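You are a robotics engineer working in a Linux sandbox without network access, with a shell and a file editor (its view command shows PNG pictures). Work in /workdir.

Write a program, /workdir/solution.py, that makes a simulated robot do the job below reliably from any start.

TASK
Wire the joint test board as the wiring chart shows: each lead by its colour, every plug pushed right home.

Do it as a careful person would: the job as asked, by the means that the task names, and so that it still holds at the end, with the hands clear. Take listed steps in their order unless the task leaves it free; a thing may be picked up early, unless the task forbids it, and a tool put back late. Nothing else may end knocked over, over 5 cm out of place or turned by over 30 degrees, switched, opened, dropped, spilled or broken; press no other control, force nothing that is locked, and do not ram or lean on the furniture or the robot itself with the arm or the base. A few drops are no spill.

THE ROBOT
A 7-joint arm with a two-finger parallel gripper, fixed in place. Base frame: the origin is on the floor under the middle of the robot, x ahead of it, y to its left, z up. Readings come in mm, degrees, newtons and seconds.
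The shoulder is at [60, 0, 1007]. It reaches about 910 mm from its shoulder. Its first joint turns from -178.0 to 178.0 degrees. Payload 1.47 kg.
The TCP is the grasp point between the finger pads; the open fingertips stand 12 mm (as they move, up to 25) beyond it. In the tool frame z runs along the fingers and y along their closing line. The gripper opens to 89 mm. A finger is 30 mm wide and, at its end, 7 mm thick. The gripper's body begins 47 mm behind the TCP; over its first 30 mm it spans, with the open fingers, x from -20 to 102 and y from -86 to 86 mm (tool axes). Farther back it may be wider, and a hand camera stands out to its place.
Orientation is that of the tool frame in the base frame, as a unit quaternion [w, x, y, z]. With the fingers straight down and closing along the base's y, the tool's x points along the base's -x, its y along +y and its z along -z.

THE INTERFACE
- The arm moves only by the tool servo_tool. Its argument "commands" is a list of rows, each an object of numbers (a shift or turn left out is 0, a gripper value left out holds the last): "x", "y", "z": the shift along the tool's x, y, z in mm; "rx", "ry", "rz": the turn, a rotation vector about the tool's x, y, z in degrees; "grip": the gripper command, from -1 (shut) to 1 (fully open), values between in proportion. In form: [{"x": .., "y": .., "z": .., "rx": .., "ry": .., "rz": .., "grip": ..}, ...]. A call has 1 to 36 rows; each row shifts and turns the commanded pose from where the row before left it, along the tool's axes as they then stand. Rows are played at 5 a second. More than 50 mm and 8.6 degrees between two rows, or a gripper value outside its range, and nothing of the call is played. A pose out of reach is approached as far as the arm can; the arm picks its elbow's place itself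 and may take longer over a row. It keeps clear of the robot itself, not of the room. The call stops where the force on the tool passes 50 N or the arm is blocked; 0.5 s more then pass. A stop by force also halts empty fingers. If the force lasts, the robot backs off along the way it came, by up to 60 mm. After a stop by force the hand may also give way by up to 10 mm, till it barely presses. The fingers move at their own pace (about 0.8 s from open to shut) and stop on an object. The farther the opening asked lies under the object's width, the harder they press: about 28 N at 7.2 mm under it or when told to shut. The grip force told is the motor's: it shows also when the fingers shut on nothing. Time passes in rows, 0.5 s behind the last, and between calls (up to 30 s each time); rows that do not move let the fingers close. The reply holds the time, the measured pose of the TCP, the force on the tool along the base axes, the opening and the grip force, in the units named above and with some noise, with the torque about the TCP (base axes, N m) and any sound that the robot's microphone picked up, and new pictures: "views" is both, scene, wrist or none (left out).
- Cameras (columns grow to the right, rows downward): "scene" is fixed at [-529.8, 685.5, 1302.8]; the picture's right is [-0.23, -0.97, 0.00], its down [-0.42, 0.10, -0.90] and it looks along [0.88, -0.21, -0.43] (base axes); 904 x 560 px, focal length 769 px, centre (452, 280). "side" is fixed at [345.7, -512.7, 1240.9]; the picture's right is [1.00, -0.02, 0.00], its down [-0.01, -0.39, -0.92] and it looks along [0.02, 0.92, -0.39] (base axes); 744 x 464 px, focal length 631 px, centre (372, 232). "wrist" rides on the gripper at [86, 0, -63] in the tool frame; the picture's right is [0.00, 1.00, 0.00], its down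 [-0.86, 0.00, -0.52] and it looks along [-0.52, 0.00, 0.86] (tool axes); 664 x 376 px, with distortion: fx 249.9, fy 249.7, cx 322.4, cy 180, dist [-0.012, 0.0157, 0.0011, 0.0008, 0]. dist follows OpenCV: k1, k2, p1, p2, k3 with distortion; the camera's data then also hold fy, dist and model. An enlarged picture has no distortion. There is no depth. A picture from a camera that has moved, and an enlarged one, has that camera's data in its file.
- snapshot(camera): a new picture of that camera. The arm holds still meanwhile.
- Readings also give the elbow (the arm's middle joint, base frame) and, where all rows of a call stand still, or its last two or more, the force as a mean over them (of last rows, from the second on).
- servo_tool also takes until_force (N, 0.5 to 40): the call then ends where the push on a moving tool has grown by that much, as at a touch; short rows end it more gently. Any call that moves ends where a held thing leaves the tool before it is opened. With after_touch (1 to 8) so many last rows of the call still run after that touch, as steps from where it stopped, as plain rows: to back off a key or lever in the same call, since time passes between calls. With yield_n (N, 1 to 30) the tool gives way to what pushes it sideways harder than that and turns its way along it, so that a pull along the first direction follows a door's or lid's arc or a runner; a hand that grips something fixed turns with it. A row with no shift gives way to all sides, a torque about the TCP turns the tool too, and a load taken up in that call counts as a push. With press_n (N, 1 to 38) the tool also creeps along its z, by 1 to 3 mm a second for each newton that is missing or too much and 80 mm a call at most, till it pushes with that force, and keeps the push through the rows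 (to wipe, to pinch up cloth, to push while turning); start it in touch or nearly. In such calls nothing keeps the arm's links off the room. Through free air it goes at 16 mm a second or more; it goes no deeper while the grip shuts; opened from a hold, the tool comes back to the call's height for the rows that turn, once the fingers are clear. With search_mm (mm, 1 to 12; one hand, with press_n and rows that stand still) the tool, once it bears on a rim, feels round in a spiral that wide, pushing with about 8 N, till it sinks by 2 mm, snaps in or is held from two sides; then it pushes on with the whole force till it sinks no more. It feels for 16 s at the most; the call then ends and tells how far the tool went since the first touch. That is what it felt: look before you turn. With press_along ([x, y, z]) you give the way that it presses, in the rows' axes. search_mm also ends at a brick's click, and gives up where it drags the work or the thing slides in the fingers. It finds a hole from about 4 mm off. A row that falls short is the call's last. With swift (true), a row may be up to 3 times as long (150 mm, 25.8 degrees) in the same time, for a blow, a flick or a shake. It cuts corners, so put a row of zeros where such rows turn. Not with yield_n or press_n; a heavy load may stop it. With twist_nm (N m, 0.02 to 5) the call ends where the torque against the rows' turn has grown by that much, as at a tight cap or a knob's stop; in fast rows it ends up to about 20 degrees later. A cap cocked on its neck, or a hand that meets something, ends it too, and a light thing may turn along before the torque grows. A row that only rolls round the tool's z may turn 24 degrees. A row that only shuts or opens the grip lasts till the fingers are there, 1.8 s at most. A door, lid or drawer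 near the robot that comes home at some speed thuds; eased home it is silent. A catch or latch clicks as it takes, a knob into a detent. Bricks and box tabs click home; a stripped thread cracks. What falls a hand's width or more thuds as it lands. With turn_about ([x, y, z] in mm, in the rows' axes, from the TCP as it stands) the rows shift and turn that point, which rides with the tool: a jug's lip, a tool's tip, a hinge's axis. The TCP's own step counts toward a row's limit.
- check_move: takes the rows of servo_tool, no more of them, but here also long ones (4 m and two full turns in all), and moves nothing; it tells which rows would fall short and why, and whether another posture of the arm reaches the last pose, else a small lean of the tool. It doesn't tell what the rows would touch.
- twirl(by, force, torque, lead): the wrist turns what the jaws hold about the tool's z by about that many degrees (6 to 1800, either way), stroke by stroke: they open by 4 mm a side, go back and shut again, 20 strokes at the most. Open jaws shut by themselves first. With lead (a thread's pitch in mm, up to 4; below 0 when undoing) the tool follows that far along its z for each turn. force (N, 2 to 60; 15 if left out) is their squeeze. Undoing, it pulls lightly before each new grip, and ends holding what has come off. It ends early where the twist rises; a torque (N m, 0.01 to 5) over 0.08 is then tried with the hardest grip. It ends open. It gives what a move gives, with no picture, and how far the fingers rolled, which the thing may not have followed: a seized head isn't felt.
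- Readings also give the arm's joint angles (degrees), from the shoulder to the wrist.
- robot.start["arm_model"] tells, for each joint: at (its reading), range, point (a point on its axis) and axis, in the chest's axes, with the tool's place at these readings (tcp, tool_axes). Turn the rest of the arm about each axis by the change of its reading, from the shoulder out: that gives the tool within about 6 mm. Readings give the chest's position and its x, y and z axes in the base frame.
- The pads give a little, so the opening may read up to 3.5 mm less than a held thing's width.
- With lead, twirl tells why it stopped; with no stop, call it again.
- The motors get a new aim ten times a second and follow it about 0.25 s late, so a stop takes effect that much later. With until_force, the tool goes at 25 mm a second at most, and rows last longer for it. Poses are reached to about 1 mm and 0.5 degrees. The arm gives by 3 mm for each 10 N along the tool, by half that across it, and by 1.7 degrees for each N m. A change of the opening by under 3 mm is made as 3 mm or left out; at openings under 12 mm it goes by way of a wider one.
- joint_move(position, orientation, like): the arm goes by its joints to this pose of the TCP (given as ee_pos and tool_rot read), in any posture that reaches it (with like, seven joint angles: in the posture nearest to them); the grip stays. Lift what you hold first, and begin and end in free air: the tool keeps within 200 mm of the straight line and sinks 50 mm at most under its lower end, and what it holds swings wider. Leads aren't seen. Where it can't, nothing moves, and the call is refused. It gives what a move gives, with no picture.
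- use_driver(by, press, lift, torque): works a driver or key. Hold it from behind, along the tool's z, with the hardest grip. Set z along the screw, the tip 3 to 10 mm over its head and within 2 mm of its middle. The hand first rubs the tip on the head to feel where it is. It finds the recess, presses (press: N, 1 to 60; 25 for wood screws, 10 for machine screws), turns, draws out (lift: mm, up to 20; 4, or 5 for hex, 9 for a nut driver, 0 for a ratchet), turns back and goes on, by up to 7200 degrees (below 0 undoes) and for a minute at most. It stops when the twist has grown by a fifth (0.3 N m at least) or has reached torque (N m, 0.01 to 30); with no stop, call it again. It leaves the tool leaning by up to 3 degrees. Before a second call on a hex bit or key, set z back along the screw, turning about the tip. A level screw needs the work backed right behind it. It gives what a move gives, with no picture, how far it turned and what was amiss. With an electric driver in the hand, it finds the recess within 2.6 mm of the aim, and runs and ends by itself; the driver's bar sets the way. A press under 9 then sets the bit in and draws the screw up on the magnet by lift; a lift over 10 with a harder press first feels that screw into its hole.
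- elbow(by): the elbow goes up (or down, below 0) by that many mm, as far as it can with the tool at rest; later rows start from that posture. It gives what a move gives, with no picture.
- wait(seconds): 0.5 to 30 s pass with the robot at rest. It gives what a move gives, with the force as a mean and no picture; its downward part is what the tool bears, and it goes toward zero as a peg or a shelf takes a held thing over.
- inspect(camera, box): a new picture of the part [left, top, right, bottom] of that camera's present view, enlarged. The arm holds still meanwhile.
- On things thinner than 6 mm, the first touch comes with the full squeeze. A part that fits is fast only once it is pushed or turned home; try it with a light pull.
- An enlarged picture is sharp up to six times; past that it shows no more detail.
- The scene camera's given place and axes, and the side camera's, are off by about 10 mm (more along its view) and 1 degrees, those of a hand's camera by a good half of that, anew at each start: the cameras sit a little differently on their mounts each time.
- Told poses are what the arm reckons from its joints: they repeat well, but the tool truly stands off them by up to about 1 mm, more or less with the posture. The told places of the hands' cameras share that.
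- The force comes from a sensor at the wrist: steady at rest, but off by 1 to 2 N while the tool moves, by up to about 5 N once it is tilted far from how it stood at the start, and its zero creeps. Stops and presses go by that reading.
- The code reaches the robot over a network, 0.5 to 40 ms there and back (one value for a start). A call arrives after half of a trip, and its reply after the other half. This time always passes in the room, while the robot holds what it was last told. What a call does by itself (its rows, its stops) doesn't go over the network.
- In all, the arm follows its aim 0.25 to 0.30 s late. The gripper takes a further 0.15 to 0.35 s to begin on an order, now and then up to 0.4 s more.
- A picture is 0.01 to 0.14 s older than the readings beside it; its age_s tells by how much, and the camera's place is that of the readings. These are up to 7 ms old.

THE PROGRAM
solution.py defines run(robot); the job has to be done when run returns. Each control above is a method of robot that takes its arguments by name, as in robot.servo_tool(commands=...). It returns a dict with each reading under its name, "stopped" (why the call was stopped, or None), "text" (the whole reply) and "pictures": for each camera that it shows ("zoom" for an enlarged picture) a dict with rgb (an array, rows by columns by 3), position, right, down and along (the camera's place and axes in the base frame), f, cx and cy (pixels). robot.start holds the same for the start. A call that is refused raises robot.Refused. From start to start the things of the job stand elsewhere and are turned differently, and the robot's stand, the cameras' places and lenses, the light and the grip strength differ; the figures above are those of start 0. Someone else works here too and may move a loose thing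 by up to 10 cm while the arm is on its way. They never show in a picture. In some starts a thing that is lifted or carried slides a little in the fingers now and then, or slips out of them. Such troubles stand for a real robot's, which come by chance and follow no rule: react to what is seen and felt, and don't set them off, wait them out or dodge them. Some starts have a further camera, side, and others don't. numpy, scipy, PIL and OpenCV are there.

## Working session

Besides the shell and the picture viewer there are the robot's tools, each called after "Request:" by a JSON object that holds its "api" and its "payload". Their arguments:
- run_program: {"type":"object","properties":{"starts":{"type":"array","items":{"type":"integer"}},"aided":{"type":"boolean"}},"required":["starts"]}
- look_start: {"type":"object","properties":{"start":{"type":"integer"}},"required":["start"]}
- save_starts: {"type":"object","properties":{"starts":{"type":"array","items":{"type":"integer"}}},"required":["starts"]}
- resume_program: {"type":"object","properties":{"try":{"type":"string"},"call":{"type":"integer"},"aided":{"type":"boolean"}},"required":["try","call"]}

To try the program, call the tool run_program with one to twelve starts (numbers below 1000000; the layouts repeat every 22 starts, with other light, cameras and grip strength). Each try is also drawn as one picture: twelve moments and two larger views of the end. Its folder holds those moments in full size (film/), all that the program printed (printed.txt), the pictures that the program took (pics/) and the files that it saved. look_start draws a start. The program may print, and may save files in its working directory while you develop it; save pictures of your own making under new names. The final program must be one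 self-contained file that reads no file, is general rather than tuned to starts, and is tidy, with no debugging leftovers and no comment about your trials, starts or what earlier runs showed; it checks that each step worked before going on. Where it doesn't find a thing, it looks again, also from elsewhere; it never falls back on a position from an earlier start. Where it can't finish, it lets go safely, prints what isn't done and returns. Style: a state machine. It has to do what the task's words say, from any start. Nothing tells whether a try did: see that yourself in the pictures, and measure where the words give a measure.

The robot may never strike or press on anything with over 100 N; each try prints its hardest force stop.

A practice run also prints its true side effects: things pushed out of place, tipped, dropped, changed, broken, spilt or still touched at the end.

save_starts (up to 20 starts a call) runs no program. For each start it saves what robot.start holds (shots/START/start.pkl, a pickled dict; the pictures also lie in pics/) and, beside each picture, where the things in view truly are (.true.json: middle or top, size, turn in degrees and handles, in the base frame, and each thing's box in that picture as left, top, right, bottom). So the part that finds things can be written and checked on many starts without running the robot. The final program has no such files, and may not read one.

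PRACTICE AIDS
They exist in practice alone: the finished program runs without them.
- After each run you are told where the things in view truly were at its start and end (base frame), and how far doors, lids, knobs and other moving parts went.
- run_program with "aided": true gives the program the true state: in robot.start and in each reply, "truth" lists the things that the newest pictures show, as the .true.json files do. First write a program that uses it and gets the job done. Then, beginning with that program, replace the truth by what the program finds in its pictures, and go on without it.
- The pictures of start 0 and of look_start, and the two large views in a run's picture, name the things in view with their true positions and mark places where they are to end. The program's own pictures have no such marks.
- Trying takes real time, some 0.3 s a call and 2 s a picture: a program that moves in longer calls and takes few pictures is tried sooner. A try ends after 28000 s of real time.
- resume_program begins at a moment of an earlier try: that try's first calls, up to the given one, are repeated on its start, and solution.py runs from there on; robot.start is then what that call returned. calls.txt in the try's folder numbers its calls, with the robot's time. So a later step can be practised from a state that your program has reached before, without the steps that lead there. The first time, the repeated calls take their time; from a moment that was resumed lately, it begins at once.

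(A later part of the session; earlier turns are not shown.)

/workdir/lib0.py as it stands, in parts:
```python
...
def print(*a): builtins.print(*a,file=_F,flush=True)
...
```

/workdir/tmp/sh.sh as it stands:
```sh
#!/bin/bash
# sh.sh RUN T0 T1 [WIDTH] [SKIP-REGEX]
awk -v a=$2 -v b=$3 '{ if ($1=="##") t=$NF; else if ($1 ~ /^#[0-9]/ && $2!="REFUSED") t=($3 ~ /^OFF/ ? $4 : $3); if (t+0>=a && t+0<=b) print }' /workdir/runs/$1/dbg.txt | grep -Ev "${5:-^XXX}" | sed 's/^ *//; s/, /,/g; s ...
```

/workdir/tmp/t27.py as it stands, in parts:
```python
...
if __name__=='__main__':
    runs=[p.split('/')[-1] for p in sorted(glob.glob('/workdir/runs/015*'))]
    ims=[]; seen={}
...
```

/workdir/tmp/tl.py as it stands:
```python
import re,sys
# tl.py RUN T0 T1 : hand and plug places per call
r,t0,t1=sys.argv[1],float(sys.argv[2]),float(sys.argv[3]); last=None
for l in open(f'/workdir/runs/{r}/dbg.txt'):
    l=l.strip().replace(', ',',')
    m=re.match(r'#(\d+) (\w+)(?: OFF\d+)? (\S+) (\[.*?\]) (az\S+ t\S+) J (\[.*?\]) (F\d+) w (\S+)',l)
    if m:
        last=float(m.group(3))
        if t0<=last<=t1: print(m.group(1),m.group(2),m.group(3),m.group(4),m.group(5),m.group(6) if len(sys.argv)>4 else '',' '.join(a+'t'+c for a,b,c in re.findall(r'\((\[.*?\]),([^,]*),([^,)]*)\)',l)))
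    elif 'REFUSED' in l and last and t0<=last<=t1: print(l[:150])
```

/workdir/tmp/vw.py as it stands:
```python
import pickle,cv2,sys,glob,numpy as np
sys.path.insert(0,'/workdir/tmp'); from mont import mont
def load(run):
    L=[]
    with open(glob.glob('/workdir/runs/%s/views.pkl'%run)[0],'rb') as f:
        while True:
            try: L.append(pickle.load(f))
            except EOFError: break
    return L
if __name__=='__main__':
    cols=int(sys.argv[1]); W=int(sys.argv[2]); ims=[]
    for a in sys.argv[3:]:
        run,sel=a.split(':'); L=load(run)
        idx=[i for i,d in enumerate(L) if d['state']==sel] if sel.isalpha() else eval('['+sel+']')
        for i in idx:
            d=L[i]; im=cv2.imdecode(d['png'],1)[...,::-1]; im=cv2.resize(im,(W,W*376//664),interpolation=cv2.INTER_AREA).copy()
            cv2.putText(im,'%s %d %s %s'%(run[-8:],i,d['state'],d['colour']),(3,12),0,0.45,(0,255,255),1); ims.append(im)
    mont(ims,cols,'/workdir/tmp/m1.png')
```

Request:
{"api": "run_program", "payload": {"starts": [0,2,14,21], "aided": true}}

```text
start 0: the program ran to its end; ended at 1005 s after 632 calls; force stops 0; side effects: jb blue lead b is still touched; jb blue lead is still touched; picture: runs/016_start0/film.png
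truly, at the start (base frame, mm): red lead middle [560.0, 231.0, 761.0]; red plug middle [474.0, 182.0, 765.0], turned -46.0 degrees; red plug middle [508.0, 147.0, 765.0], turned -46.0 degrees; grey lead middle [430.0, 367.0, 761.0]; grey plug middle [343.0, 316.0, 765.0], turned -46.0 degrees; grey plug middle [376.0, 282.0, 765.0], turned -46.0 degrees; yellow lead middle [495.0, 299.0, 761.0]; yellow plug middle [408.0, 248.0, 765.0], turned -46.0 degrees; yellow plug middle [441.0, 214.0, 765.0], turned -46.0 degrees; blue lead middle [625.0, 164.0, 761.0]; blue plug middle [538.0, 113.0, 765.0], turned -46.0 degrees; blue plug middle [571.0, 78.0, 765.0], turned -46.0 degrees; kitting board middle [505.0, 244.0, 754.0], turned -46.0 degrees
truly, at the end (base frame, mm): red lead middle [134.0, 558.0, 903.0]; red plug middle [115.0, 502.0, 807.0], turned -34.0 degrees; red plug middle [161.0, 592.0, 819.0], turned 26.0 degrees; grey lead middle [199.0, 528.0, 835.0]; grey plug middle [167.0, 484.0, 805.0], turned -20.0 degrees; grey plug middle [248.0, 561.0, 817.0], turned -21.0 degrees; yellow lead middle [261.0, 494.0, 877.0]; yellow plug middle [276.0, 445.0, 805.0], turned 14.0 degrees; yellow plug middle [218.0, 466.0, 805.0], turned -35.0 degrees; blue lead middle [296.0, 500.0, 862.0]; blue plug middle [336.0, 530.0, 809.0], turned 54.0 degrees; blue plug middle [335.0, 531.0, 878.0], turned -159.0 degrees; joint test board middle [232.0, 514.0, 777.0], turned -19.0 degrees; test lamp switch middle [585.0, 641.0, 779.0], turned to 7.0 degrees (shut -7.0, open 7.0); violet test lamp middle [581.0, 672.0, 792.0], turned -173.0 degrees; wiring chart middle [317.0, 840.0, 883.0], turned -40.0 degrees
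truly, parts that move: test lamp switch turns from -7 (shut) to 7 (open) degrees: 7 at the start, 7 to 7 on the way, 7 at the end; tracker power switch turns from -7 (shut) to 7 (open) degrees: -7 at the start, -7 to -7 on the way, -7 at the end; log key slides from 0 (shut) to 5 (open) mm: -0 at the start, -0 to -0 on the way, -0 at the end
t 1004.7 survey:None@32 set_down:blue@560 survey:blue@582 set_down:blue@676 survey:blue@698 pick:blue@725 pick:blue@750 set_down:blue@852 survey:blue@874 pick:blue@909

start 2: the program ran to its end; ended at 881 s after 518 calls; force stops 0; side effects: none; picture: runs/016_start2/film.png
truly, at the start (base frame, mm): red lead middle [675.0, 293.0, 761.0]; red plug middle [591.0, 242.0, 765.0], turned -44.0 degrees; red plug middle [625.0, 208.0, 765.0], turned -44.0 degrees; grey lead middle [541.0, 425.0, 761.0]; grey plug middle [456.0, 372.0, 765.0], turned -44.0 degrees; grey plug middle [490.0, 338.0, 765.0], turned -44.0 degrees; yellow lead middle [608.0, 359.0, 761.0]; yellow plug middle [522.0, 306.0, 765.0], turned -44.0 degrees; yellow plug middle [557.0, 272.0, 765.0], turned -44.0 degrees; blue lead middle [743.0, 228.0, 761.0]; blue plug middle [657.0, 174.0, 765.0], turned -44.0 degrees; blue plug middle [691.0, 141.0, 765.0], turned -44.0 degrees; joint test board middle [346.0, 564.0, 777.0], turned -42.0 degrees; kitting board middle [620.0, 304.0, 754.0], turned -44.0 degrees
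truly, at the end (base frame, mm): red lead middle [313.0, 618.0, 842.0]; red plug middle [234.0, 597.0, 807.0], turned -43.0 degrees; red plug middle [310.0, 663.0, 819.0], turned -176.0 degrees; grey lead middle [323.0, 591.0, 835.0]; grey plug middle [274.0, 561.0, 805.0], turned -42.0 degrees; grey plug middle [379.0, 601.0, 817.0], turned -42.0 degrees; yellow lead middle [363.0, 517.0, 890.0]; yellow plug middle [361.0, 484.0, 805.0], turned -72.0 degrees; yellow plug middle [315.0, 525.0, 805.0], turned -72.0 degrees; blue lead middle [439.0, 501.0, 887.0]; blue plug middle [449.0, 540.0, 805.0], turned 6.0 degrees; blue plug middle [396.0, 453.0, 805.0], turned 94.0 degrees; joint test board middle [346.0, 564.0, 777.0], turned -41.0 degrees; wiring chart middle [432.0, 889.0, 883.0], turned -50.0 degrees
truly, parts that move: test lamp switch turns from -7 (shut) to 7 (open) degrees: 7 at the start, 7 to 7 on the way, 7 at the end
t 881.0 survey:None@34 unplug:red@163 unplug:red@261 pick:red@333 pick:yellow@647 pick:yellow@673 pick:blue@745

start 14: the program ran to its end; ended at 968 s after 549 calls; force stops 0; side effects: none; picture: runs/016_start14/film.png
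truly, at the start (base frame, mm): red lead middle [691.0, 286.0, 761.0]; red plug middle [606.0, 236.0, 765.0], turned -45.0 degrees; red plug middle [640.0, 202.0, 765.0], turned -45.0 degrees; grey lead middle [559.0, 420.0, 761.0]; grey plug middle [473.0, 368.0, 765.0], turned -45.0 degrees; grey plug middle [506.0, 334.0, 765.0], turned -45.0 degrees; yellow lead middle [625.0, 353.0, 761.0]; yellow plug middle [538.0, 301.0, 765.0], turned -45.0 degrees; yellow plug middle [572.0, 267.0, 765.0], turned -45.0 degrees; blue lead middle [758.0, 220.0, 761.0]; blue plug middle [671.0, 168.0, 765.0], turned -45.0 degrees; blue plug middle [705.0, 134.0, 765.0], turned -45.0 degrees; joint test board middle [358.0, 599.0, 777.0], turned -43.0 degrees
truly, at the end (base frame, mm): red lead middle [286.0, 681.0, 902.0]; red plug middle [246.0, 633.0, 807.0], turned -58.0 degrees; red plug middle [324.0, 698.0, 819.0], turned 3.0 degrees; grey lead middle [345.0, 636.0, 822.0]; grey plug middle [287.0, 597.0, 805.0], turned -42.0 degrees; grey plug middle [392.0, 635.0, 817.0], turned -44.0 degrees; yellow lead middle [377.0, 554.0, 887.0]; yellow plug middle [371.0, 518.0, 805.0], turned -73.0 degrees; yellow plug middle [326.0, 560.0, 805.0], turned -59.0 degrees; blue lead middle [472.0, 542.0, 848.0]; blue plug middle [460.0, 571.0, 805.0], turned 3.0 degrees; blue plug middle [405.0, 486.0, 805.0], turned 111.0 degrees; joint test board middle [358.0, 598.0, 777.0], turned -43.0 degrees; wiring chart middle [452.0, 905.0, 883.0], turned -45.0 degrees
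truly, parts that move: test lamp switch turns from -7 (shut) to 7 (open) degrees: 7 at the start, 7 to 7 on the way, 7 at the end; tracker power switch turns from -7 (shut) to 7 (open) degrees: -7 at the start, -7 to -7 on the way, -7 at the end; log key slides from 0 (shut) to 5 (open) mm: -0 at the start, -0 to -0 on the way, -0 at the end
t 967.6 survey:None@34 pick:grey@269 pick:grey@319 unplug:grey@353 unplug:blue@685 unplug:blue@772 unplug:blue@863

start 21: the program ran to its end; ended at 573 s after 326 calls; force stops 0; side effects: none; picture: runs/016_start21/film.png
truly, at the start (base frame, mm): red lead middle [511.0, 303.0, 761.0]; red plug middle [421.0, 263.0, 765.0], turned -52.0 degrees; red plug middle [451.0, 225.0, 765.0], turned -52.0 degrees; grey lead middle [395.0, 451.0, 761.0]; grey plug middle [304.0, 410.0, 765.0], turned -52.0 degrees; grey plug middle [333.0, 372.0, 765.0], turned -52.0 degrees; yellow lead middle [453.0, 377.0, 761.0]; yellow plug middle [361.0, 335.0, 765.0], turned -52.0 degrees; yellow plug middle [391.0, 298.0, 765.0], turned -52.0 degrees; blue lead middle [570.0, 229.0, 761.0]; blue plug middle [477.0, 188.0, 765.0], turned -52.0 degrees; blue plug middle [507.0, 150.0, 765.0], turned -52.0 degrees; kitting board middle [458.0, 321.0, 754.0], turned -52.0 degrees; joint test board middle [215.0, 662.0, 777.0], turned -55.0 degrees
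truly, at the end (base frame, mm): red lead middle [160.0, 754.0, 903.0]; red plug middle [113.0, 719.0, 807.0], turned -71.0 degrees; red plug middle [202.0, 766.0, 819.0], turned 20.0 degrees; grey lead middle [195.0, 691.0, 835.0]; grey plug middle [144.0, 675.0, 805.0], turned -55.0 degrees; grey plug middle [256.0, 690.0, 817.0], turned -56.0 degrees; yellow lead middle [226.0, 625.0, 881.0]; yellow plug middle [211.0, 580.0, 805.0], turned -55.0 degrees; yellow plug middle [175.0, 631.0, 805.0], turned -56.0 degrees; blue lead middle [267.0, 595.0, 891.0]; blue plug middle [309.0, 614.0, 805.0], turned 6.0 degrees; blue plug middle [237.0, 542.0, 805.0], turned 20.0 degrees; joint test board middle [215.0, 662.0, 777.0], turned -55.0 degrees; test lamp switch middle [550.0, 747.0, 779.0], turned to 7.0 degrees (shut -7.0, open 7.0); violet test lamp middle [546.0, 778.0, 792.0], turned -173.0 degrees; kitting board middle [458.0, 321.0, 754.0], turned -52.0 degrees
truly, parts that move: test lamp switch turns from -7 (shut) to 7 (open) degrees: 7 at the start, 7 to 7 on the way, 7 at the end; tracker power switch turns from -7 (shut) to 7 (open) degrees: -7 at the start, -7 to -7 on the way, -7 at the end; log key slides from 0 (shut) to 5 (open) mm: -0 at the start, -0 to -0 on the way, -0 at the end
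t 572.6 survey:None@33
```

```bash
cd /workdir/tmp && python3 sm.py 016_start0,016_start2,016_start14,016_start21 | cut -c1-300
```

```text
== 016_start0
SURVEY
36 red POWE F[0.97 [337,-235,16]L1;0.96 [380,-257,16]L0] +3 +4 (c6 th28 d-0.0 w14.0) spot[9,-161] land(15,-165,17)t48 S:[-0.2 -0.4] sw-15 H0.98/24 SNAP
104 red 24 REF F[0.91 [-2,-137,14]L38] +3 +4 (c7 th28 d6.0 w14.0) S:[-0.4 -0.3] sw45 H0.97/28 SNAP
147 gre JOIN F[0.93 [212,-172,14]L2;0.86 [169,-150,15]L-6] +3 +4 (c7 th28 d-0.0 w16.1) spot[220,50] land(214,72,13)t73 S:[-1. -0.3] sw0 H0.86/27 nosnap SNAP
224 gre DRIV F[] F[] F[] F[0.91 [217,177,9]L10] +3 +4 (c4 th28 d4.5 w16.1) S:[-0.2 -0.3] sw0 H0.82/27 SNAP
298 yel CHA F[0.97 [253,-193,15]L1;0.97 [296,-215,15]L1] +3 +4 (c5 th28 d0.0 w14.0) spot[224,-50] land(231,-54,22)t59 S:[-0. -0.5] sw30 H0.98/25 nosnap SNAP
375 yel CURR F[0.96 [187,-37,18]L18] +3 +4 (c17 th28 d6.0 w14.0) S:[-0.6 -0.1] sw-15 H0.99/24 SNAP
428 blu FORC F[0.96 [421,-278,15]L2;0.96 [464,-299,16]L1] +3 +4 (c5 th28 d-0.0 w14.0) spot[250,83] land(273,61,9)t79 S:[-0.2 -0.6] sw45 H0.98/18 nosnap nosnap land(195,86,7)t90 S:[-0.2 -0.1] sw45 H0.99/16 nosnap nosnap land(192,87,7)t90 S:[-0.2 -0.1] sw45 H0.99/15 nosnap nosnap land(189,87,7)t90 S:[
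582 blu FORC F[0.93 [186,89,7]L2] +3 +4 (c15 th20 d0.0 w14.0) spot[253,50] short short land(94,51,60)t1 S:[0. 0. 0.] sw45 H0.88/20 land(93,51,60)t2 S:[0. 0. 0.] sw45 H0.90/20 land(93,50,59)t2 S:[0. 0. 0.] sw45 H0.92/20 land(93,50,60)t1 S:[0. 0. 0.] sw45 H0.92/20 SET_DOWN SURVEY
703 blu FORC F[0.98 [137,125,10]L1] +3 +4 (c52 th5 d-1.5 w15.2)
725 blu FORC F[0.96 [135,124,10]L0] +3 +4 (c64 th5 d-1.5 w15.2)
750 blu FORC F[0.95 [134,124,11]L1] +3 +4 (c68 th5 d0.0 w14.5) spot[239,115] land(93,52,62)t3 S:[-0. 0. -0.] sw60 H0.96/4 land(93,51,61)t4 S:[-0. 0. -0.] sw60 H0.96/4 land(94,50,59)t2 S:[-0. 0. -0.] sw60 H0.94/4 land(94,50,59)t2 S:[-0. 0. -0.] sw60 H0.96/4 SET_DOWN SURVEY
874 blu FORC F[] F[] F[0.98 [117,5,54]L2;0.75 [91,55,51]L-34] +3 LOST(c42 th24 d-3.0)
909 blu FORC F[0.99 [117,4,54]L1] +3 +4 (c29 th20 d-0.0 w14.5) spot[250,17] land(94,50,59)t0 S:[-0. 0. -0.] sw45 H0.77/6 land(94,50,59)t1 S:[-0. 0. -0.] sw45 H0.84/5 land(94,50,59)t1 S:[-0. 0. -0.] sw45 H0.86/5 land(94,50,59)t1 S:[-0. 0. -0.] sw45 H0.91/4
== 016_start2
SURVEY
38 red POWE F[0.95 [444,-83,17]L-0;0.95 [397,-81,16]L0] +3 +4 (c14 th20 d-0.0 w14.0) spot[30,-135] land(37,-170,-2)t55 S:[-0.2 -0.7 -0. ] sw-15 H0.99/18 SNAP
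110 red 24 F[] F[] F[] F[] UNPLUG <pop> spot[62,-139] land(-64,-155,-91)t2 S:[ 0.5 -0.5 -0. ] sw0 H0.97/31 SNAP
209 red 24 F[] F[] F[] F[] UNPLUG <pop> spot[81,-133] land(-4,-141,13)t62 S:[ 0.2 -0.8 -0. ] sw0 H0.97/28 SNAP
308 red 24 F[0.91 [2,-130,14]L39] +3 LOST(c4 th28 d6.0)
333 red 24 F[0.83 [2,-130,14]L38] +3 +4 (c6 th28 d6.0 w14.0) S:[ 0.1 -0.6 -0. ] sw45 H0.96/24 SNAP
380 gre JOIN F[0.81 [209,-71,22]L-16;0.79 [256,-74,18]L0] +3 +4 (c9 th28 d1.5 w16.0) spot[220,50] land(205,55,20)t76 S:[-0.8 -0.9 -0. ] sw0 H0.85/27 SNAP
460 gre DRIV F[] F[] F[] F[0.82 [214,160,7]L16] +3 +4 (c13 th28 d3.0 w16.4) S:[ 0.5 -0.7 -0. ] sw0 H0.86/25 nosnap SNAP
545 yel CHA F[0.95 [351,-79,17]L-1;0.95 [303,-76,17]L1] +3 +4 (c11 th24 d-0.0 w14.0) spot[224,-50] land(228,-45,20)t66 S:[-0. -0.7 -0. ] sw-30 H0.98/24 SNAP
620 yel CURR F[0.93 [220,-47,20]L4] +3 +4 (c22 th28 d1.5 w18.8)
647 yel CURR F[0.93 [220,-47,20]L5] +3 +4 (c24 th20 d3.0 w18.8)
673 yel CURR F[0.93 [220,-47,21]L5] +3 +4 (c29 th20 d-0.0 w14.8) S:[ 0.5 -0.5 -0. ] sw-30 H0.99/20 SNAP
720 blu FORC F[0.95 [538,-88,16]L1;0.94 [491,-86,15]L1] +3 +4 (c21 th11 d6.0 w32.4)
745 blu FORC F[0.93 [492,-84,17]L1;0.93 [539,-87,16]L0] +3 +4 (c35 th16 d0.0 w14.4) spot[253,61] land(254,56,15)t88 S:[ 0.4 -0.1 -0. ] sw45 H0.99/15 SNAP
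820 blu CHB F[0.95 [207,76,15]L-4] +3 +4 (c19 th24 d1.5 w14.0) S:[-0. 0. -0.] sw45 H0.99/25 SNAP
870 blu CHECK
== 016_start14
SURVEY
38 red POWE F[0.96 [475,-104,16]L-1;0.96 [427,-101,16]L2] +3 +4 (c15 th20 d0.0 w14.1) spot[17,-153] land(23,-163,11)t72 S:[-0.7 0.1] sw-15 H0.97/20 SNAP
109 red 24 F[0.91 [0,-141,13]L37] +3 +4 (c6 th28 d6.0 w14.1) S:[-0.5 -0.2] sw45 H0.96/28 SNAP
156 gre JOIN F[0.83 [287,-95,17]L-5;0.84 [239,-93,17]L-5] +3 +4 (c12 th24 d-0.0 w16.4) spot[219,35] land(203,77,13)t73 S:[-1.1 -0.3] sw0 H0.90/24 SNAP
234 gre DRIV F[] F[] F[0.60 [0,44,89]L82] LOST(c3 th28 d6.0)
269 gre DRIV F[0.68 [-4,48,73]L82] F[] F[] F[0.89 [223,156,10]L11] +3 +4 (c34 th28 d-3.0 w17.6)
319 gre DRIV F[0.86 [223,156,7]L8] UNPLUG <pop> spot[215,4] land(176,5,10)t82 S:[-0.7 -0.9] sw0 H0.87/30 SNAP
401 gre DRIV F[0.89 [175,4,13]L-0] +3 +4 (c11 th28 d6.0 w14.1) S:[0. 0. 0.] sw90 H0.84/26 SNAP
446 yel CHA F[0.96 [334,-97,16]L2;0.96 [382,-100,16]L1] +3 +4 (c12 th24 d0.0 w14.1) spot[224,-50] land(229,-42,20)t66 S:[-0.4 -0.5] sw-30 H0.99/24 nosnap SNAP
522 yel CURR F[0.96 [220,-51,20]L8] +3 +4 (c9 th28 d4.5 w14.1) S:[ 0.3 -0.6] sw-15 H0.96/31 SNAP
569 blu FORC F[0.96 [522,-106,16]L2;0.95 [569,-108,16]L1] +3 +4 (c24 th11 d-0.0 w14.1) spot[253,50] land(252,52,15)t88 S:[-0.2 -0.5] sw45 H0.99/10 nosnap SNAP
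650 blu CHB F[0.88 [158,93,8]L-2] UNPLUG <pop> spot[250,17] short short land(159,102,25)t2 S:[-0.1 -1.5] sw30 H0.96/29 SNAP
724 blu CHB F[] F[] F[0.78 [155,109,8]L2] UNPLUG <pop> spot[239,-15] short land(170,38,11)t66 S:[-0.3 -1.8] sw30 H0.94/29 SNAP
821 blu CHB F[] F[0.95 [167,77,8]L1] UNPLUG <pop> spot[253,61] land(237,64,15)t88 S:[ 0.2 -1.3] sw45 H0.95/28 SNAP
912 blu CHB F[0.93 [206,74,10]L1] +3 +4 (c35 th11 d-1.5 w14.1) S:[-0. 0. 0.] sw60 H0.99/8 nosnap SNAP
958 blu CHECK
== 016_start21
SURVEY
39 red POWE F[1.00 [492,-60,16]L1;0.99 [444,-62,16]L0] +3 +4 (c4 th28 d0.0 w14.0) spot[1,-169] land(0,-175,17)t48 S:[-0.5 -0.6 -0. ] sw-15 H0.99/28 SNAP
109 red 24 F[0.90 [-19,-145,13]L35] +3 +4 (c6 th28 d6.0 w14.0) S:[ 0.5 -0.4 -0. ] sw75 H0.99/28 SNAP
158 gre JOIN F[0.90 [305,-70,16]L1;0.92 [256,-73,15]L2] +3 +4 (c3 th28 d1.5 w16.0) spot[220,50] land(203,95,13)t73 S:[-0.7 -0.6 -0. ] sw0 H0.85/27 nosnap SNAP
239 gre DRIV F[] F[0.72 [207,180,9]L-18] F[0.61 [-2,48,72]L70] F[0.89 [211,181,9]L12] +3 +4 (c8 th28 d3.0 w16.0) S:[ 0.1 -0.7 -0. ] sw0 H0.82/27 SNAP
315 yel CHA F[0.99 [398,-65,17]L1;0.99 [351,-67,17]L0] +3 +4 (c3 th28 d1.5 w14.0) spot[224,-50] land(220,-54,15)t78 S:[-0.2 -0.7 -0. ] sw0 H0.98/28 SNAP
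386 yel CURR F[0.92 [174,-37,15]L26] +3 +4 (c10 th28 d6.0 w14.0) S:[ 0.6 -0.8 -0. ] sw0 H0.96/28 SNAP
433 blu FORC F[0.99 [538,-58,15]L2;0.99 [586,-55,16]L2] +3 +4 (c6 th28 d0.0 w14.0) spot[239,115] land(237,121,14)t60 S:[ 0.3 -1.1 -0. ] sw60 H1.00/28 SNAP
511 blu CHB F[0.85 [184,119,8]L-1] +3 +4 (c31 th5 d0.0 w14.0) S:[ 0. 0. -0.] sw-15 H0.98/5 SNAP
563 blu CHECK
```

```bash
cd /workdir/tmp && ./sh.sh 016_start0 492 535 230 'look|leg' | cut -c1-210 | head -24; ./sh.sh 016_start0 640 660 230 'look' | head -16; python3 - <<'E'
from vw import load
L=load('016_start0')
print([(i,d['state'][:3],round(d['time'])) for i,d in enumerate(L) if 480<d['time']<680])
E
```

```text
#284 move 492.8 [108,34,107] az135 t62 J [41,27,4,116,85,56,-137] F1 w 14  [([92,50,91],25,8),([196,86,8],134,85)]
> fit_held 0.98 theta 18 from 28 tip moved [-0.9 -0.9 -2.6]
#286 move 497.2 [112,32,86] az135 t72 J [38,34,3,114,92,66,-147] F1 w 14  [([93,50,74],26,1),([196,86,8],134,87)]
#287 press 500.7 [113,31,70] az137 t75 J [36,38,4,112,91,69,-150] F2 w 14 ['the tool went since the first touch: [1.1,-0.9,-5.9]','stopped in row 4: it sank and bears again,or is held from two sides; the comman
#288 press 502 [113,32,68] az137 t76 J [35,40,4,111,91,70,-150] F32 w 14  [([95,49,59],28,4),([195,86,7],73,90)]
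#289 move 503.4 [112,32,72] az136 t75 J [36,38,5,112,92,68,-150] F4 w 14  [([94,50,61],28,2),([195,86,7],73,90)]
## carry blue FORCE 503.4
> sight_socket shift [-0.2 -0.1  0. ] swing 45
## insert blue FORCE 506.2
#294 move 508 [112,32,103] az135 t72 J [40,31,1,115,92,66,-145] F2 w 14  [([94,50,91],26,1),([194,87,8],133,82)]
> fit_held 0.99 theta 16 from 18 tip moved [ 0.  -0.2 -0.8]
#296 move 514.8 [112,33,83] az135 t74 J [39,35,2,114,93,68,-148] F2 w 14  [([94,51,72],26,1),([192,87,7],77,90)]
#297 press 518.2 [113,31,69] az136 t77 J [37,39,2,112,93,71,-151] F2 w 14 ['the tool went since the first touch: [1,-1.1,-6.8]','stopped in row 4: it sank and bears again,or is held from two sides; the commande
#298 press 519.5 [113,32,68] az137 t78 J [36,40,3,111,93,73,-152] F32 w 14  [([95,49,59],28,4),([192,87,7],72,90)]
#299 move 520.9 [112,32,69] az136 t77 J [37,39,3,112,93,71,-151] F6 w 14  [([94,50,59],28,2),([192,87,7],72,90)]
## carry blue FORCE 520.9
> sight_socket shift [-0.2 -0.1  0. ] swing 45
## insert blue FORCE 523.7
#304 move 525.7 [112,32,101] az135 t74 J [37,32,4,115,92,67,-147] F1 w 14  [([94,50,90],26,0),([191,88,8],134,83)]
> fit_held 0.99 theta 15 from 16 tip moved [-0.2  0.1 -0.6]
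#306 move 532.1 [112,32,83] az135 t75 J [38,36,3,114,93,69,-149] F2 w 14  [([94,50,72],26,1),([189,87,7],80,90)]
#374 move 643 [109,35,126] az135 t71 J [39,27,3,116,90,64,-141] F1 w 14 ['stopped in row 4: the force on the tool changed by as much as was asked; the commanded pose now lies on the ro'] [([93,51,60],33,2),([93,51,111],114,1)]
#375 move 644.3 [108,35,145] az135 t70 J [40,25,3,116,89,64,-138] F2 w 14  [([93,51,60],33,2),([93,51,130],114,1)]
## carry blue FORCE 644.3
#376 leg 645.1 [110,35,135] az135 t70 J [39,26,3,116,89,64,-139] F1 w 14  [([93,51,60],33,2),([94,51,120],115,1)]
> sight_socket shift [0. 0. 0.] swing 45
## insert blue FORCE 646.1
#379 move 647.8 [111,36,126] az136 t70 J [39,28,3,115,89,64,-141] F1 w 14 ['stopped in row 6: the force on the tool changed by as much as was asked; the commanded pose now lies on the ro'] [([93,51,60],40,2),([95,52,111],115,1)]
> fit_held 0.90 theta 20 from 20 tip moved [ 0.1 -0.1 -0.4]
#381 move 651.8 [111,34,125] az135 t71 J [38,28,3,115,89,64,-141] F2 w 14 ['stopped in row 4: the force on the tool changed by as much as was asked; the commanded pose now lies on the ro'] [([93,50,59],43,2),([95,50,110],115,2)]
#382 move 653.1 [110,33,144] az135 t70 J [39,25,3,116,88,64,-138] F2 w 14  [([93,50,59],43,2),([94,50,129],114,1)]
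## carry blue FORCE 653.1
#383 leg 653.9 [110,35,134] az136 t70 J [38,27,4,116,89,64,-140] F1 w 14  [([93,50,59],43,2),([94,51,119],115,1)]
> sight_socket shift [0. 0. 0.] swing 45
## insert blue FORCE 654.9
#386 move 656.6 [110,36,125] az136 t71 J [38,28,4,115,89,64,-142] F2 w 14 ['stopped in row 6: the force on the tool changed by as much as was asked; the commanded pose now lies on the ro'] [([93,50,59],48,1),([95,52,110],115,2)]
> fit_held 0.92 theta 20 from 20 tip moved [ 0.2 -0.2  0.1]
[(52, 'car', 491), (53, 'ins', 493), (54, 'car', 506), (55, 'ins', 508), (56, 'car', 524), (57, 'ins', 526), (58, 'car', 541), (59, 'ins', 543), (60, 'sur', 568), (61, 'sur', 571), (62, 'sur', 574), (63, 'sur', 580), (64, 'sur', 582), (65, 'fin', 587), (66, 'fin', 590), (67, 'pic', 600), (68, 'pic', 602), (69, 'car', 637), (70, 'ins', 639), (71, 'car', 646), (72, 'ins', 648), (73, 'car', 655), (74, 'ins', 657), (75, 'car', 664), (76, 'ins', 666)]
```

```bash
cd /workdir/tmp && cat > pr.py <<'E'
import re,sys,glob
# presses that did not snap at first go: pr.py GLOB [all]
for r in sorted(glob.glob('/workdir/runs/'+sys.argv[1])):
    prev=None; cur=[]; head=''
    def flush():
        global cur
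        if len(cur)>1 and (len(sys.argv)>2 or 'SNAP' not in cur[1]): print(r[-7:].lstrip('_star'),head,' > '.join(cur))
        cur=[]
    for l in open(r+'/dbg.txt'):
        l=l.strip().replace(', ',',')
        if l.startswith('## '): flush(); col=l.split()[2][:3]+' '+l.split()[3][:4]
        if l.startswith('> fit_held'): flush(); head=col+' th'+l.split()[4]
        m=re.match(r'#(\d+) (\w+)(?: OFF\d+)? (\S+) \[(.*?)\] az(\S+) t(\S+) J (\[.*?\]) F(\d+)',l)
        if m:
            P=[(list(map(int,a.split(','))),c) for a,b,c in re.findall(r'\(\[(.*?)\],([^,]*),([^,)]*)\)',l)]; h=list(map(int,m.group(4).split(',')))
            p=min(P,key=lambda p:sum((x-y)**2 for x,y in zip(p[0],h))) if P else ([0,0,0],'?')
            s='z%d t%s F%s p%d/%s%s'%(h[2],m.group(6),m.group(8),p[0][2],p[1],' SNAP' if 'snap' in l else '')
            if m.group(2)=='press':
                if not cur: cur=[prev]
                cur.append(s)
            prev=s
    flush()
E
python3 pr.py '016*'; python3 pr.py '015_start[013]*' | head -24; grep -m1 -A0 "it sank" ../runs/016_start0/dbg.txt | cut -c1-500; grep -m3 -n "press_n" ../runs/016_start0/calls.txt | cut -c1-300
```

```text
0 gre JOIN th27 z102 t63 F2 p86/1 > z85 t66 F1 p71/4 > z80 t68 F21 p67/2 SNAP
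0 yel CH th25 z88 t65 F1 p73/1 > z72 t68 F2 p58/3 > z68 t69 F24 p55/2 SNAP
0 blu FORC th18 z86 t72 F1 p74/1 > z70 t75 F2 p59/4 > z68 t76 F32 p59/4
0 blu FORC th16 z83 t74 F2 p72/1 > z69 t77 F2 p59/4 > z68 t78 F32 p59/4
0 blu FORC th15 z83 t75 F2 p72/1 > z68 t78 F2 p59/4 > z67 t80 F32 p59/4
0 blu FORC th13 z82 t77 F2 p73/1 > z67 t80 F3 p60/5 > z66 t82 F32 p60/5
14 yel CH th24 z90 t66 F1 p74/1 > z73 t69 F1 p59/3 > z68 t70 F26 p55/1 SNAP
14 blu FORC th10 z82 t79 F2 p72/1 > z67 t82 F2 p58/3 > z62 t84 F24 p54/1 SNAP
14 blu CH th8 z82 t82 F1 p72/1 > z65 t85 F1 p56/3 > z61 t86 F28 p54/1 SNAP
2 gre DRIV th25 z89 t65 F1 p75/0 > z70 t69 F1 p58/3 > z67 t70 F28 p55/2 SNAP
21 gre JOIN th27 z101 t63 F1 p84/0 > z86 t67 F4 p71/3 > z81 t68 F24 p67/1 SNAP
0 gre DRIV th26 z88 t64 F2 p74/0 > z73 t67 F2 p59/3 > z68 t68 F20 p55/2 SNAP
0 gre DRIV th23 z88 t66 F2 p70/2 > z76 t69 F1 p59/4 > z70 t71 F27 p55/3 SNAP
0 gre JOIN th17 z99 t73 F1 p85/6 > z86 t76 F2 p73/8 > z85 t77 F32 p73/9
0 gre JOIN th22 z100 t68 F1 p84/0 > z86 t72 F2 p71/3 > z85 t73 F33 p71/4
0 blu FORC th22 z87 t67 F1 p73/0 > z71 t71 F2 p58/3 > z66 t72 F23 p55/1 SNAP
0 blu CH th28 z84 t62 F1 p55/1 > z84 t63 F28 p55/1
12 red 24 th28 z98 t62 F6 p83/1 > z87 t63 F7 p74/4 > z81 t65 F22 p69/1 SNAP
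12 gre DRIV th23 z87 t67 F5 p72/1 > z74 t70 F5 p60/4 > z66 t71 F19 p55/1 SNAP
12 gre JOIN th24 z99 t66 F5 p85/3 > z86 t69 F5 p72/4 > z79 t70 F20 p67/2 SNAP
12 yel CH th27 z90 t63 F5 p73/0 > z73 t67 F5 p58/3 > z68 t68 F23 p55/2 SNAP
12 blu CH th28 z89 t62 F5 p73/1 > z73 t65 F5 p58/3 > z68 t67 F22 p55/2 SNAP
12 blu CH th28 z85 t62 F4 p55/0 > z83 t63 F26 p55/0
14 red 24 th28 z97 t62 F1 p83/1 > z86 t65 F10 p73/3 > z81 t66 F25 p69/4 SNAP
14 gre DRIV th23 z87 t67 F1 p73/0 > z73 t70 F2 p59/3 > z67 t72 F25 p55/1 SNAP
14 gre JOIN th24 z101 t66 F1 p83/1 > z94 t75 F1 p80/9 > z91 t76 F24 p79/14
14 gre JOIN th25 z100 t65 F2 p82/3 > z92 t74 F2 p79/13 > z89 t75 F25 p78/18
14 gre JOIN th34 z104 t56 F1 p86/1 > z94 t65 F1 p80/10 > z91 t66 F26 p79/14
14 gre JOIN th37 z107 t53 F1 p89/1 > z97 t56 F17 p80/4 > z94 t56 F27 p80/1
15 gre DRIV th23 z87 t67 F0 p72/2 > z72 t72 F2 p59/5 > z71 t74 F32 p59/4
15 yel CH th25 z88 t65 F1 p72/1 > z71 t69 F1 p56/3 > z68 t70 F28 p55/2 SNAP
18 gre DRIV th29 z90 t61 F0 p75/1 > z73 t63 F3 p59/2 > z70 t64 F27 p57/1 SNAP
18 blu FORC th29 z91 t62 F1 p75/1 > z76 t64 F2 p61/3 > z71 t65 F23 p56/0 SNAP
3 red 24 th35 z99 t55 F0 p83/0 > z86 t59 F10 p73/7 > z85 t60 F29 p73/8
3 gre DRIV th24 z88 t66 F1 p73/1 > z73 t69 F1 p59/4 > z67 t70 F25 p55/2 SNAP
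    #58 press 101.1 [-113, -76, 68] az74 t70 J [76, 17, 26, 148, -128, 65, 161] F1 w 14.0 ['the tool went since the first touch: [-1.4, -1.2, -8.2]', 'heard: snap', 'stopped in row 4: it sank and bears again, or is held from two sides; the commanded pose is now the measured o'] [([-106, -51, 57], -35.0, 5), ([-1, -135, 15], -3.0, 52)]
```

```bash
cd /workdir/tmp && python3 tl.py 016_start2 60 110 | cut -c1-120; python3 tl.py 015_start2 75 100 | cut -c1-120;  python3 tl.py 016_start14 195 235 | cut -c1-120; python3 tl.py 016_start14 360 402 | cut -c1-120
```

```text
47 grip 60.7 [398,-67,38] az87 t-21  [397,-79,15]t90 [445,-82,15]t90
48 move 69.1 [397,-53,216] az87 t-6  [398,-58,191]t75 [457,-85,20]t66
49 move 76.2 [397,-37,381] az86 t11  [400,-35,355]t58 [415,26,83]t6
50 move 82.4 [-26,-114,380] az-19 t0  [-29,-112,354]t72 [65,-129,73]t5
51 move 90.2 [-110,-85,212] az-20 t12  [-108,-86,186]t60 [36,-136,16]t48
52 move 92.0 [-126,-78,191] az-20 t15  [-122,-80,165]t57 [37,-170,-2]t55
53 leg 93.7 [-119,-76,160] az21 t46  [-105,-63,142]t30 [-5,-170,-78]t4
54 leg 95.5 [-112,-72,129] az75 t70  [-106,-49,117]t2 [-22,-176,-49]t15
57 move 98.4 [-112,-73,99] az75 t70  [-106,-50,87]t2 [-30,-179,-63]t12
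59 move 102.5 [-112,-73,81] az76 t72  [-106,-50,70]t0 [-39,-174,-94]t5
60 press 106.3 [-113,-74,67] az75 t75  [-106,-51,57]t3 [-49,-161,-120]t1
61 grip 107.6 [-113,-75,67] az75 t75  [-106,-51,57]t3 [-49,-161,-120]t1
62 move 109.8 [-139,-167,113] az75 t75  [-106,-51,57]t3 [-49,-161,-120]t1
50 move 81.1 [-27,-114,378] az-20 t0  [-30,-113,353]t72 [63,-129,71]t4
56 move 94.6 [-126,-79,191] az-20 t15  [-124,-80,165]t57 [26,-138,16]t51
57 leg 96.2 [-118,-75,155] az22 t46  [-105,-62,137]t29 [26,-142,15]t57
58 leg 98.0 [-112,-71,119] az75 t70  [-106,-49,107]t2 [17,-133,16]t52
114 move 197.1 [287,-49,380] az88 t12  [265,31,80]t5 [288,-47,352]t54
115 move 202.9 [159,39,381] az-4 t-3  [225,58,65]t4 [155,50,355]t70
116 move 210.6 [37,48,254] az-5 t3  [195,56,17]t62 [35,59,228]t65
117 move 213.1 [-5,50,190] az-6 t6  [203,77,13]t73 [-4,62,163]t62
118 leg 214.8 [-3,43,175] az24 t34  [216,106,10]t79 [6,60,155]t39
119 leg 216.5 [-1,35,161] az59 t57  [215,110,13]t74 [6,57,146]t20
120 leg 218.1 [0,27,148] az90 t66  [211,124,10]t75 [-1,51,132]t1
123 move 221.3 [25,26,117] az90 t66  [223,153,8]t84 [24,50,102]t0
125 move 226.3 [0,25,100] az90 t66  [223,154,9]t79 [0,49,85]t0
126 press 230.6 [0,25,80] az89 t71  [223,156,8]t83 [0,49,67]t3
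127 grip 231.7 [0,24,79] az89 t71  [223,156,9]t82 [0,50,67]t2
128 move 233.7 [-1,-71,131] az90 t71  [223,156,9]t82 [0,50,67]t2
129 leg 234.7 [0,-70,235] az90 t72  [223,156,9]t82 [0,50,67]t2
219 move 361.6 [1,57,340] az92 t29  [7,121,57]t4 [-3,62,317]t30
220 move 363.7 [0,63,379] az93 t35  [7,129,99]t4 [-3,71,357]t26
221 move 370.1 [157,18,380] az-13 t-6  [205,12,71]t4 [149,28,360]t68
222 move 377.8 [36,43,256] az-14 t-0  [182,4,19]t56 [31,53,235]t62
223 move 380.3 [-5,53,190] az-14 t3  [176,5,10]t82 [-8,62,169]t59
224 leg 382.1 [-3,46,176] az17 t29  [175,4,9]t84 [0,57,155]t37
225 leg 383.6 [-2,40,163] az54 t50  [175,4,9]t84 [2,54,145]t18
226 leg 385.2 [0,33,148] az90 t62  [176,5,9]t83 [0,50,132]t2
229 move 388.4 [25,31,118] az90 t62  [176,5,10]t82 [25,48,101]t2
231 move 393.9 [-1,33,103] az91 t60  [176,5,10]t82 [-1,48,86]t0
232 press 397.8 [0,33,83] az90 t62  [176,5,10]t82 [0,49,67]t2
233 grip 398.9 [0,33,82] az90 t62  [176,5,10]t82 [0,50,67]t2
234 move 400.9 [0,-55,149] az90 t62  [177,4,10]t82 [0,50,67]t2
```

View /workdir/runs/016_start14/film.png

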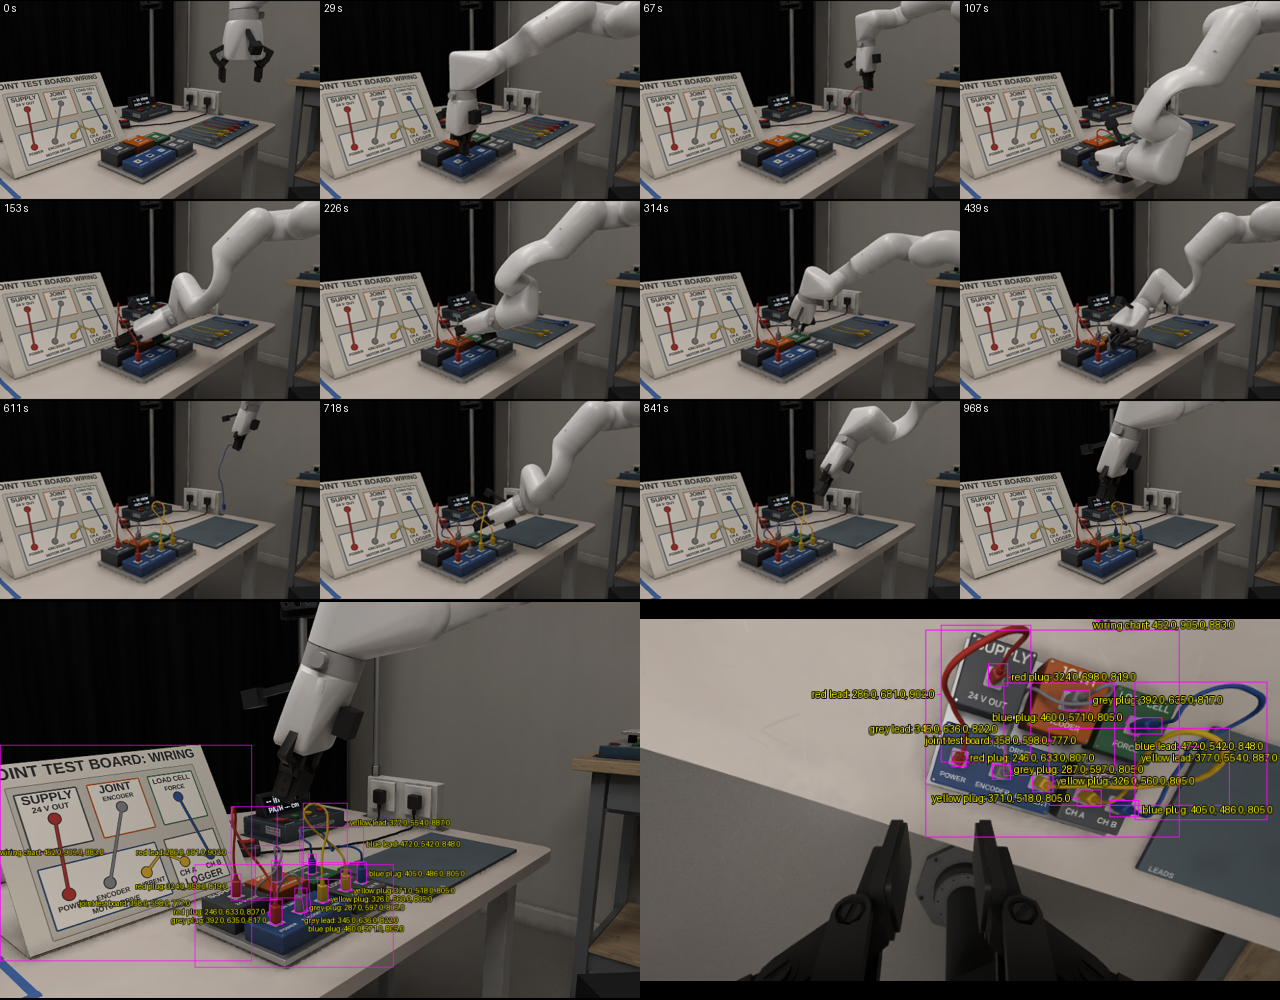

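```bash
cd /workdir/tmp && cat > t32.py <<'E'
import re,glob,numpy as np,collections
D=collections.defaultdict(list)
for r in sorted(glob.glob('/workdir/runs/01[56]*')):
    st=''
    for l in open(r+'/dbg.txt'):
        l=l.strip().replace(', ',',')
        if l.startswith('## '): st=l.split()[1]; col=l.split()[2]
        m=re.match(r'#(\d+) (\w+)(?: OFF\d+)? (\S+) \[(.*?)\] az(\S+) t(\S+) J (\[.*?\]) F(\d+)',l)
        if m and st=='lay_tail':
            h=np.array(m.group(4).split(','),float); P=[(np.array(a.split(','),float),c) for a,b,c in re.findall(r'\(\[(.*?)\],([^,]*),([^,)]*)\)',l)]
            if h[2]>370 and len(P)==2:
                P.sort(key=lambda p:p[0][2]); az=np.radians(float(m.group(5))); d=P[0][0]-h
                if float(P[0][1])<12: D[col].append((90-float(P[1][1]),float(m.group(6)),d[0]*np.cos(az)+d[1]*np.sin(az),-d[0]*np.sin(az)+d[1]*np.cos(az),d[2],abs(np.degrees(az)-88)<25))
for c,v in D.items():
    v=np.array(v); print(c,len(v))
    for sel,name in ((v[:,5]==1,'high'),(v[:,5]==0,'above')):
        w=v[sel]; A=np.c_[np.ones(len(w)),w[:,1]]
        print('  ',name,' '.join('[t%.0f L%.0f: %.0f %.0f %.0f]'%(x[1],x[0],*x[2:5]) for x in w[np.argsort(w[:,1])][::max(1,len(w)//8)]))
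E
python3 t32.py
```

```text
red 27
   high [t0 L28: 59 -14 -301] [t-0 L28: 58 -13 -300] [t-0 L28: 57 -14 -303] [t-0 L28: 58 -14 -302] [t9 L40: 7 -35 -289] [t10 L41: -2 -32 -285] [t11 L32: 61 -13 -297] [t11 L28: 62 -14 -300] [t11 L32: 62 -14 -297] [t11 L32: 64 -14 -298] [t12 L41: 63 14 -292]
   above [t-7 L21: 48 -8 -308] [t0 L29: 58 -12 -301] [t-0 L17: 98 18 -306] [t0 L28: 93 7 -298] [t0 L18: 90 17 -307] [t0 L25: 96 4 -302] [t0 L21: 97 17 -304] [t0 L32: 6 -20 -295]
grey 37
   high [t-1 L25: 70 11 -310] [t-0 L25: 25 -27 -305] [t-0 L27: 70 9 -308] [t0 L29: 71 9 -308] [t-0 L27: 74 10 -308] [t0 L28: 68 -29 -303] [t12 L34: 71 10 -305] [t12 L35: 77 27 -299] [t12 L39: 73 23 -299] [t12 L36: 79 25 -300] [t15 L43: 41 -28 -292] [t16 L44: 41 -29 -290] [t22 L51: 58 -25 -289] [t35 L64: 66 -10 -280]
   above [t-19 L6: 41 -10 -313] [t-6 L22: 48 5 -309] [t-0 L28: 64 11 -310] [t-0 L25: 35 -20 -304] [t-0 L25: 66 9 -313] [t0 L22: 46 -0 -316] [t-0 L28: 60 9 -310] [t-0 L29: 44 -20 -303] [t0 L29: 38 -22 -300] [t0 L29: 43 -27 -298] [t0 L25: 66 21 -311] [t3 L30: 71 12 -308]
yellow 22
   high [t-1 L25: 59 -15 -305] [t-0 L28: 58 -11 -303] [t0 L28: 59 -13 -301] [t-0 L25: 60 -14 -305] [t-0 L28: 57 -15 -303] [t-0 L28: 57 -15 -303] [t11 L35: 63 -15 -298] [t12 L36: 63 -14 -296] [t12 L36: 63 -15 -296]
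   above [t-0 L28: 60 -17 -303] [t0 L25: 84 -12 -304] [t-0 L28: 65 -17 -304] [t-0 L25: 86 5 -305] [t0 L28: 82 -3 -298] [t0 L28: 57 -27 -303] [t-0 L26: 90 10 -304] [t-0 L25: 61 -16 -305] [t0 L29: 91 10 -301] [t-0 L26: 86 -16 -303] [t-0 L24: 86 10 -303] [t0 L25: 84 10 -305] [t2 L26: 85 8 -304]
blue 43
   high [t0 L29: 56 -17 -308] [t0 L29: 57 -15 -309] [t5 L25: -27 94 -318] [t5 L25: -29 91 -316] [t11 L39: 62 -17 -303] [t11 L39: 61 -15 -301] [t11 L17: 5 24 -321] [t16 L45: 64 16 -297] [t16 L44: 60 -2 -294] [t17 L46: 63 3 -296] [t18 L47: 64 18 -296] [t21 L37: 64 -15 -301] [t21 L37: 65 -14 -303] [t21 L32: 64 -12 -301] [t30 L34: -98 57 -311]
   above [t0 L29: 60 -18 -308] [t0 L29: 41 -2 -311] [t1 L8: -98 1 -320] [t2 L28: 34 14 -306] [t5 L24: 36 103 -319] [t6 L31: 80 -26 -304] [t11 L29: 82 -20 -303] [t27 L53: 61 -8 -288] [t32 L58: 53 -12 -285] [t33 L60: 56 -10 -286]
```

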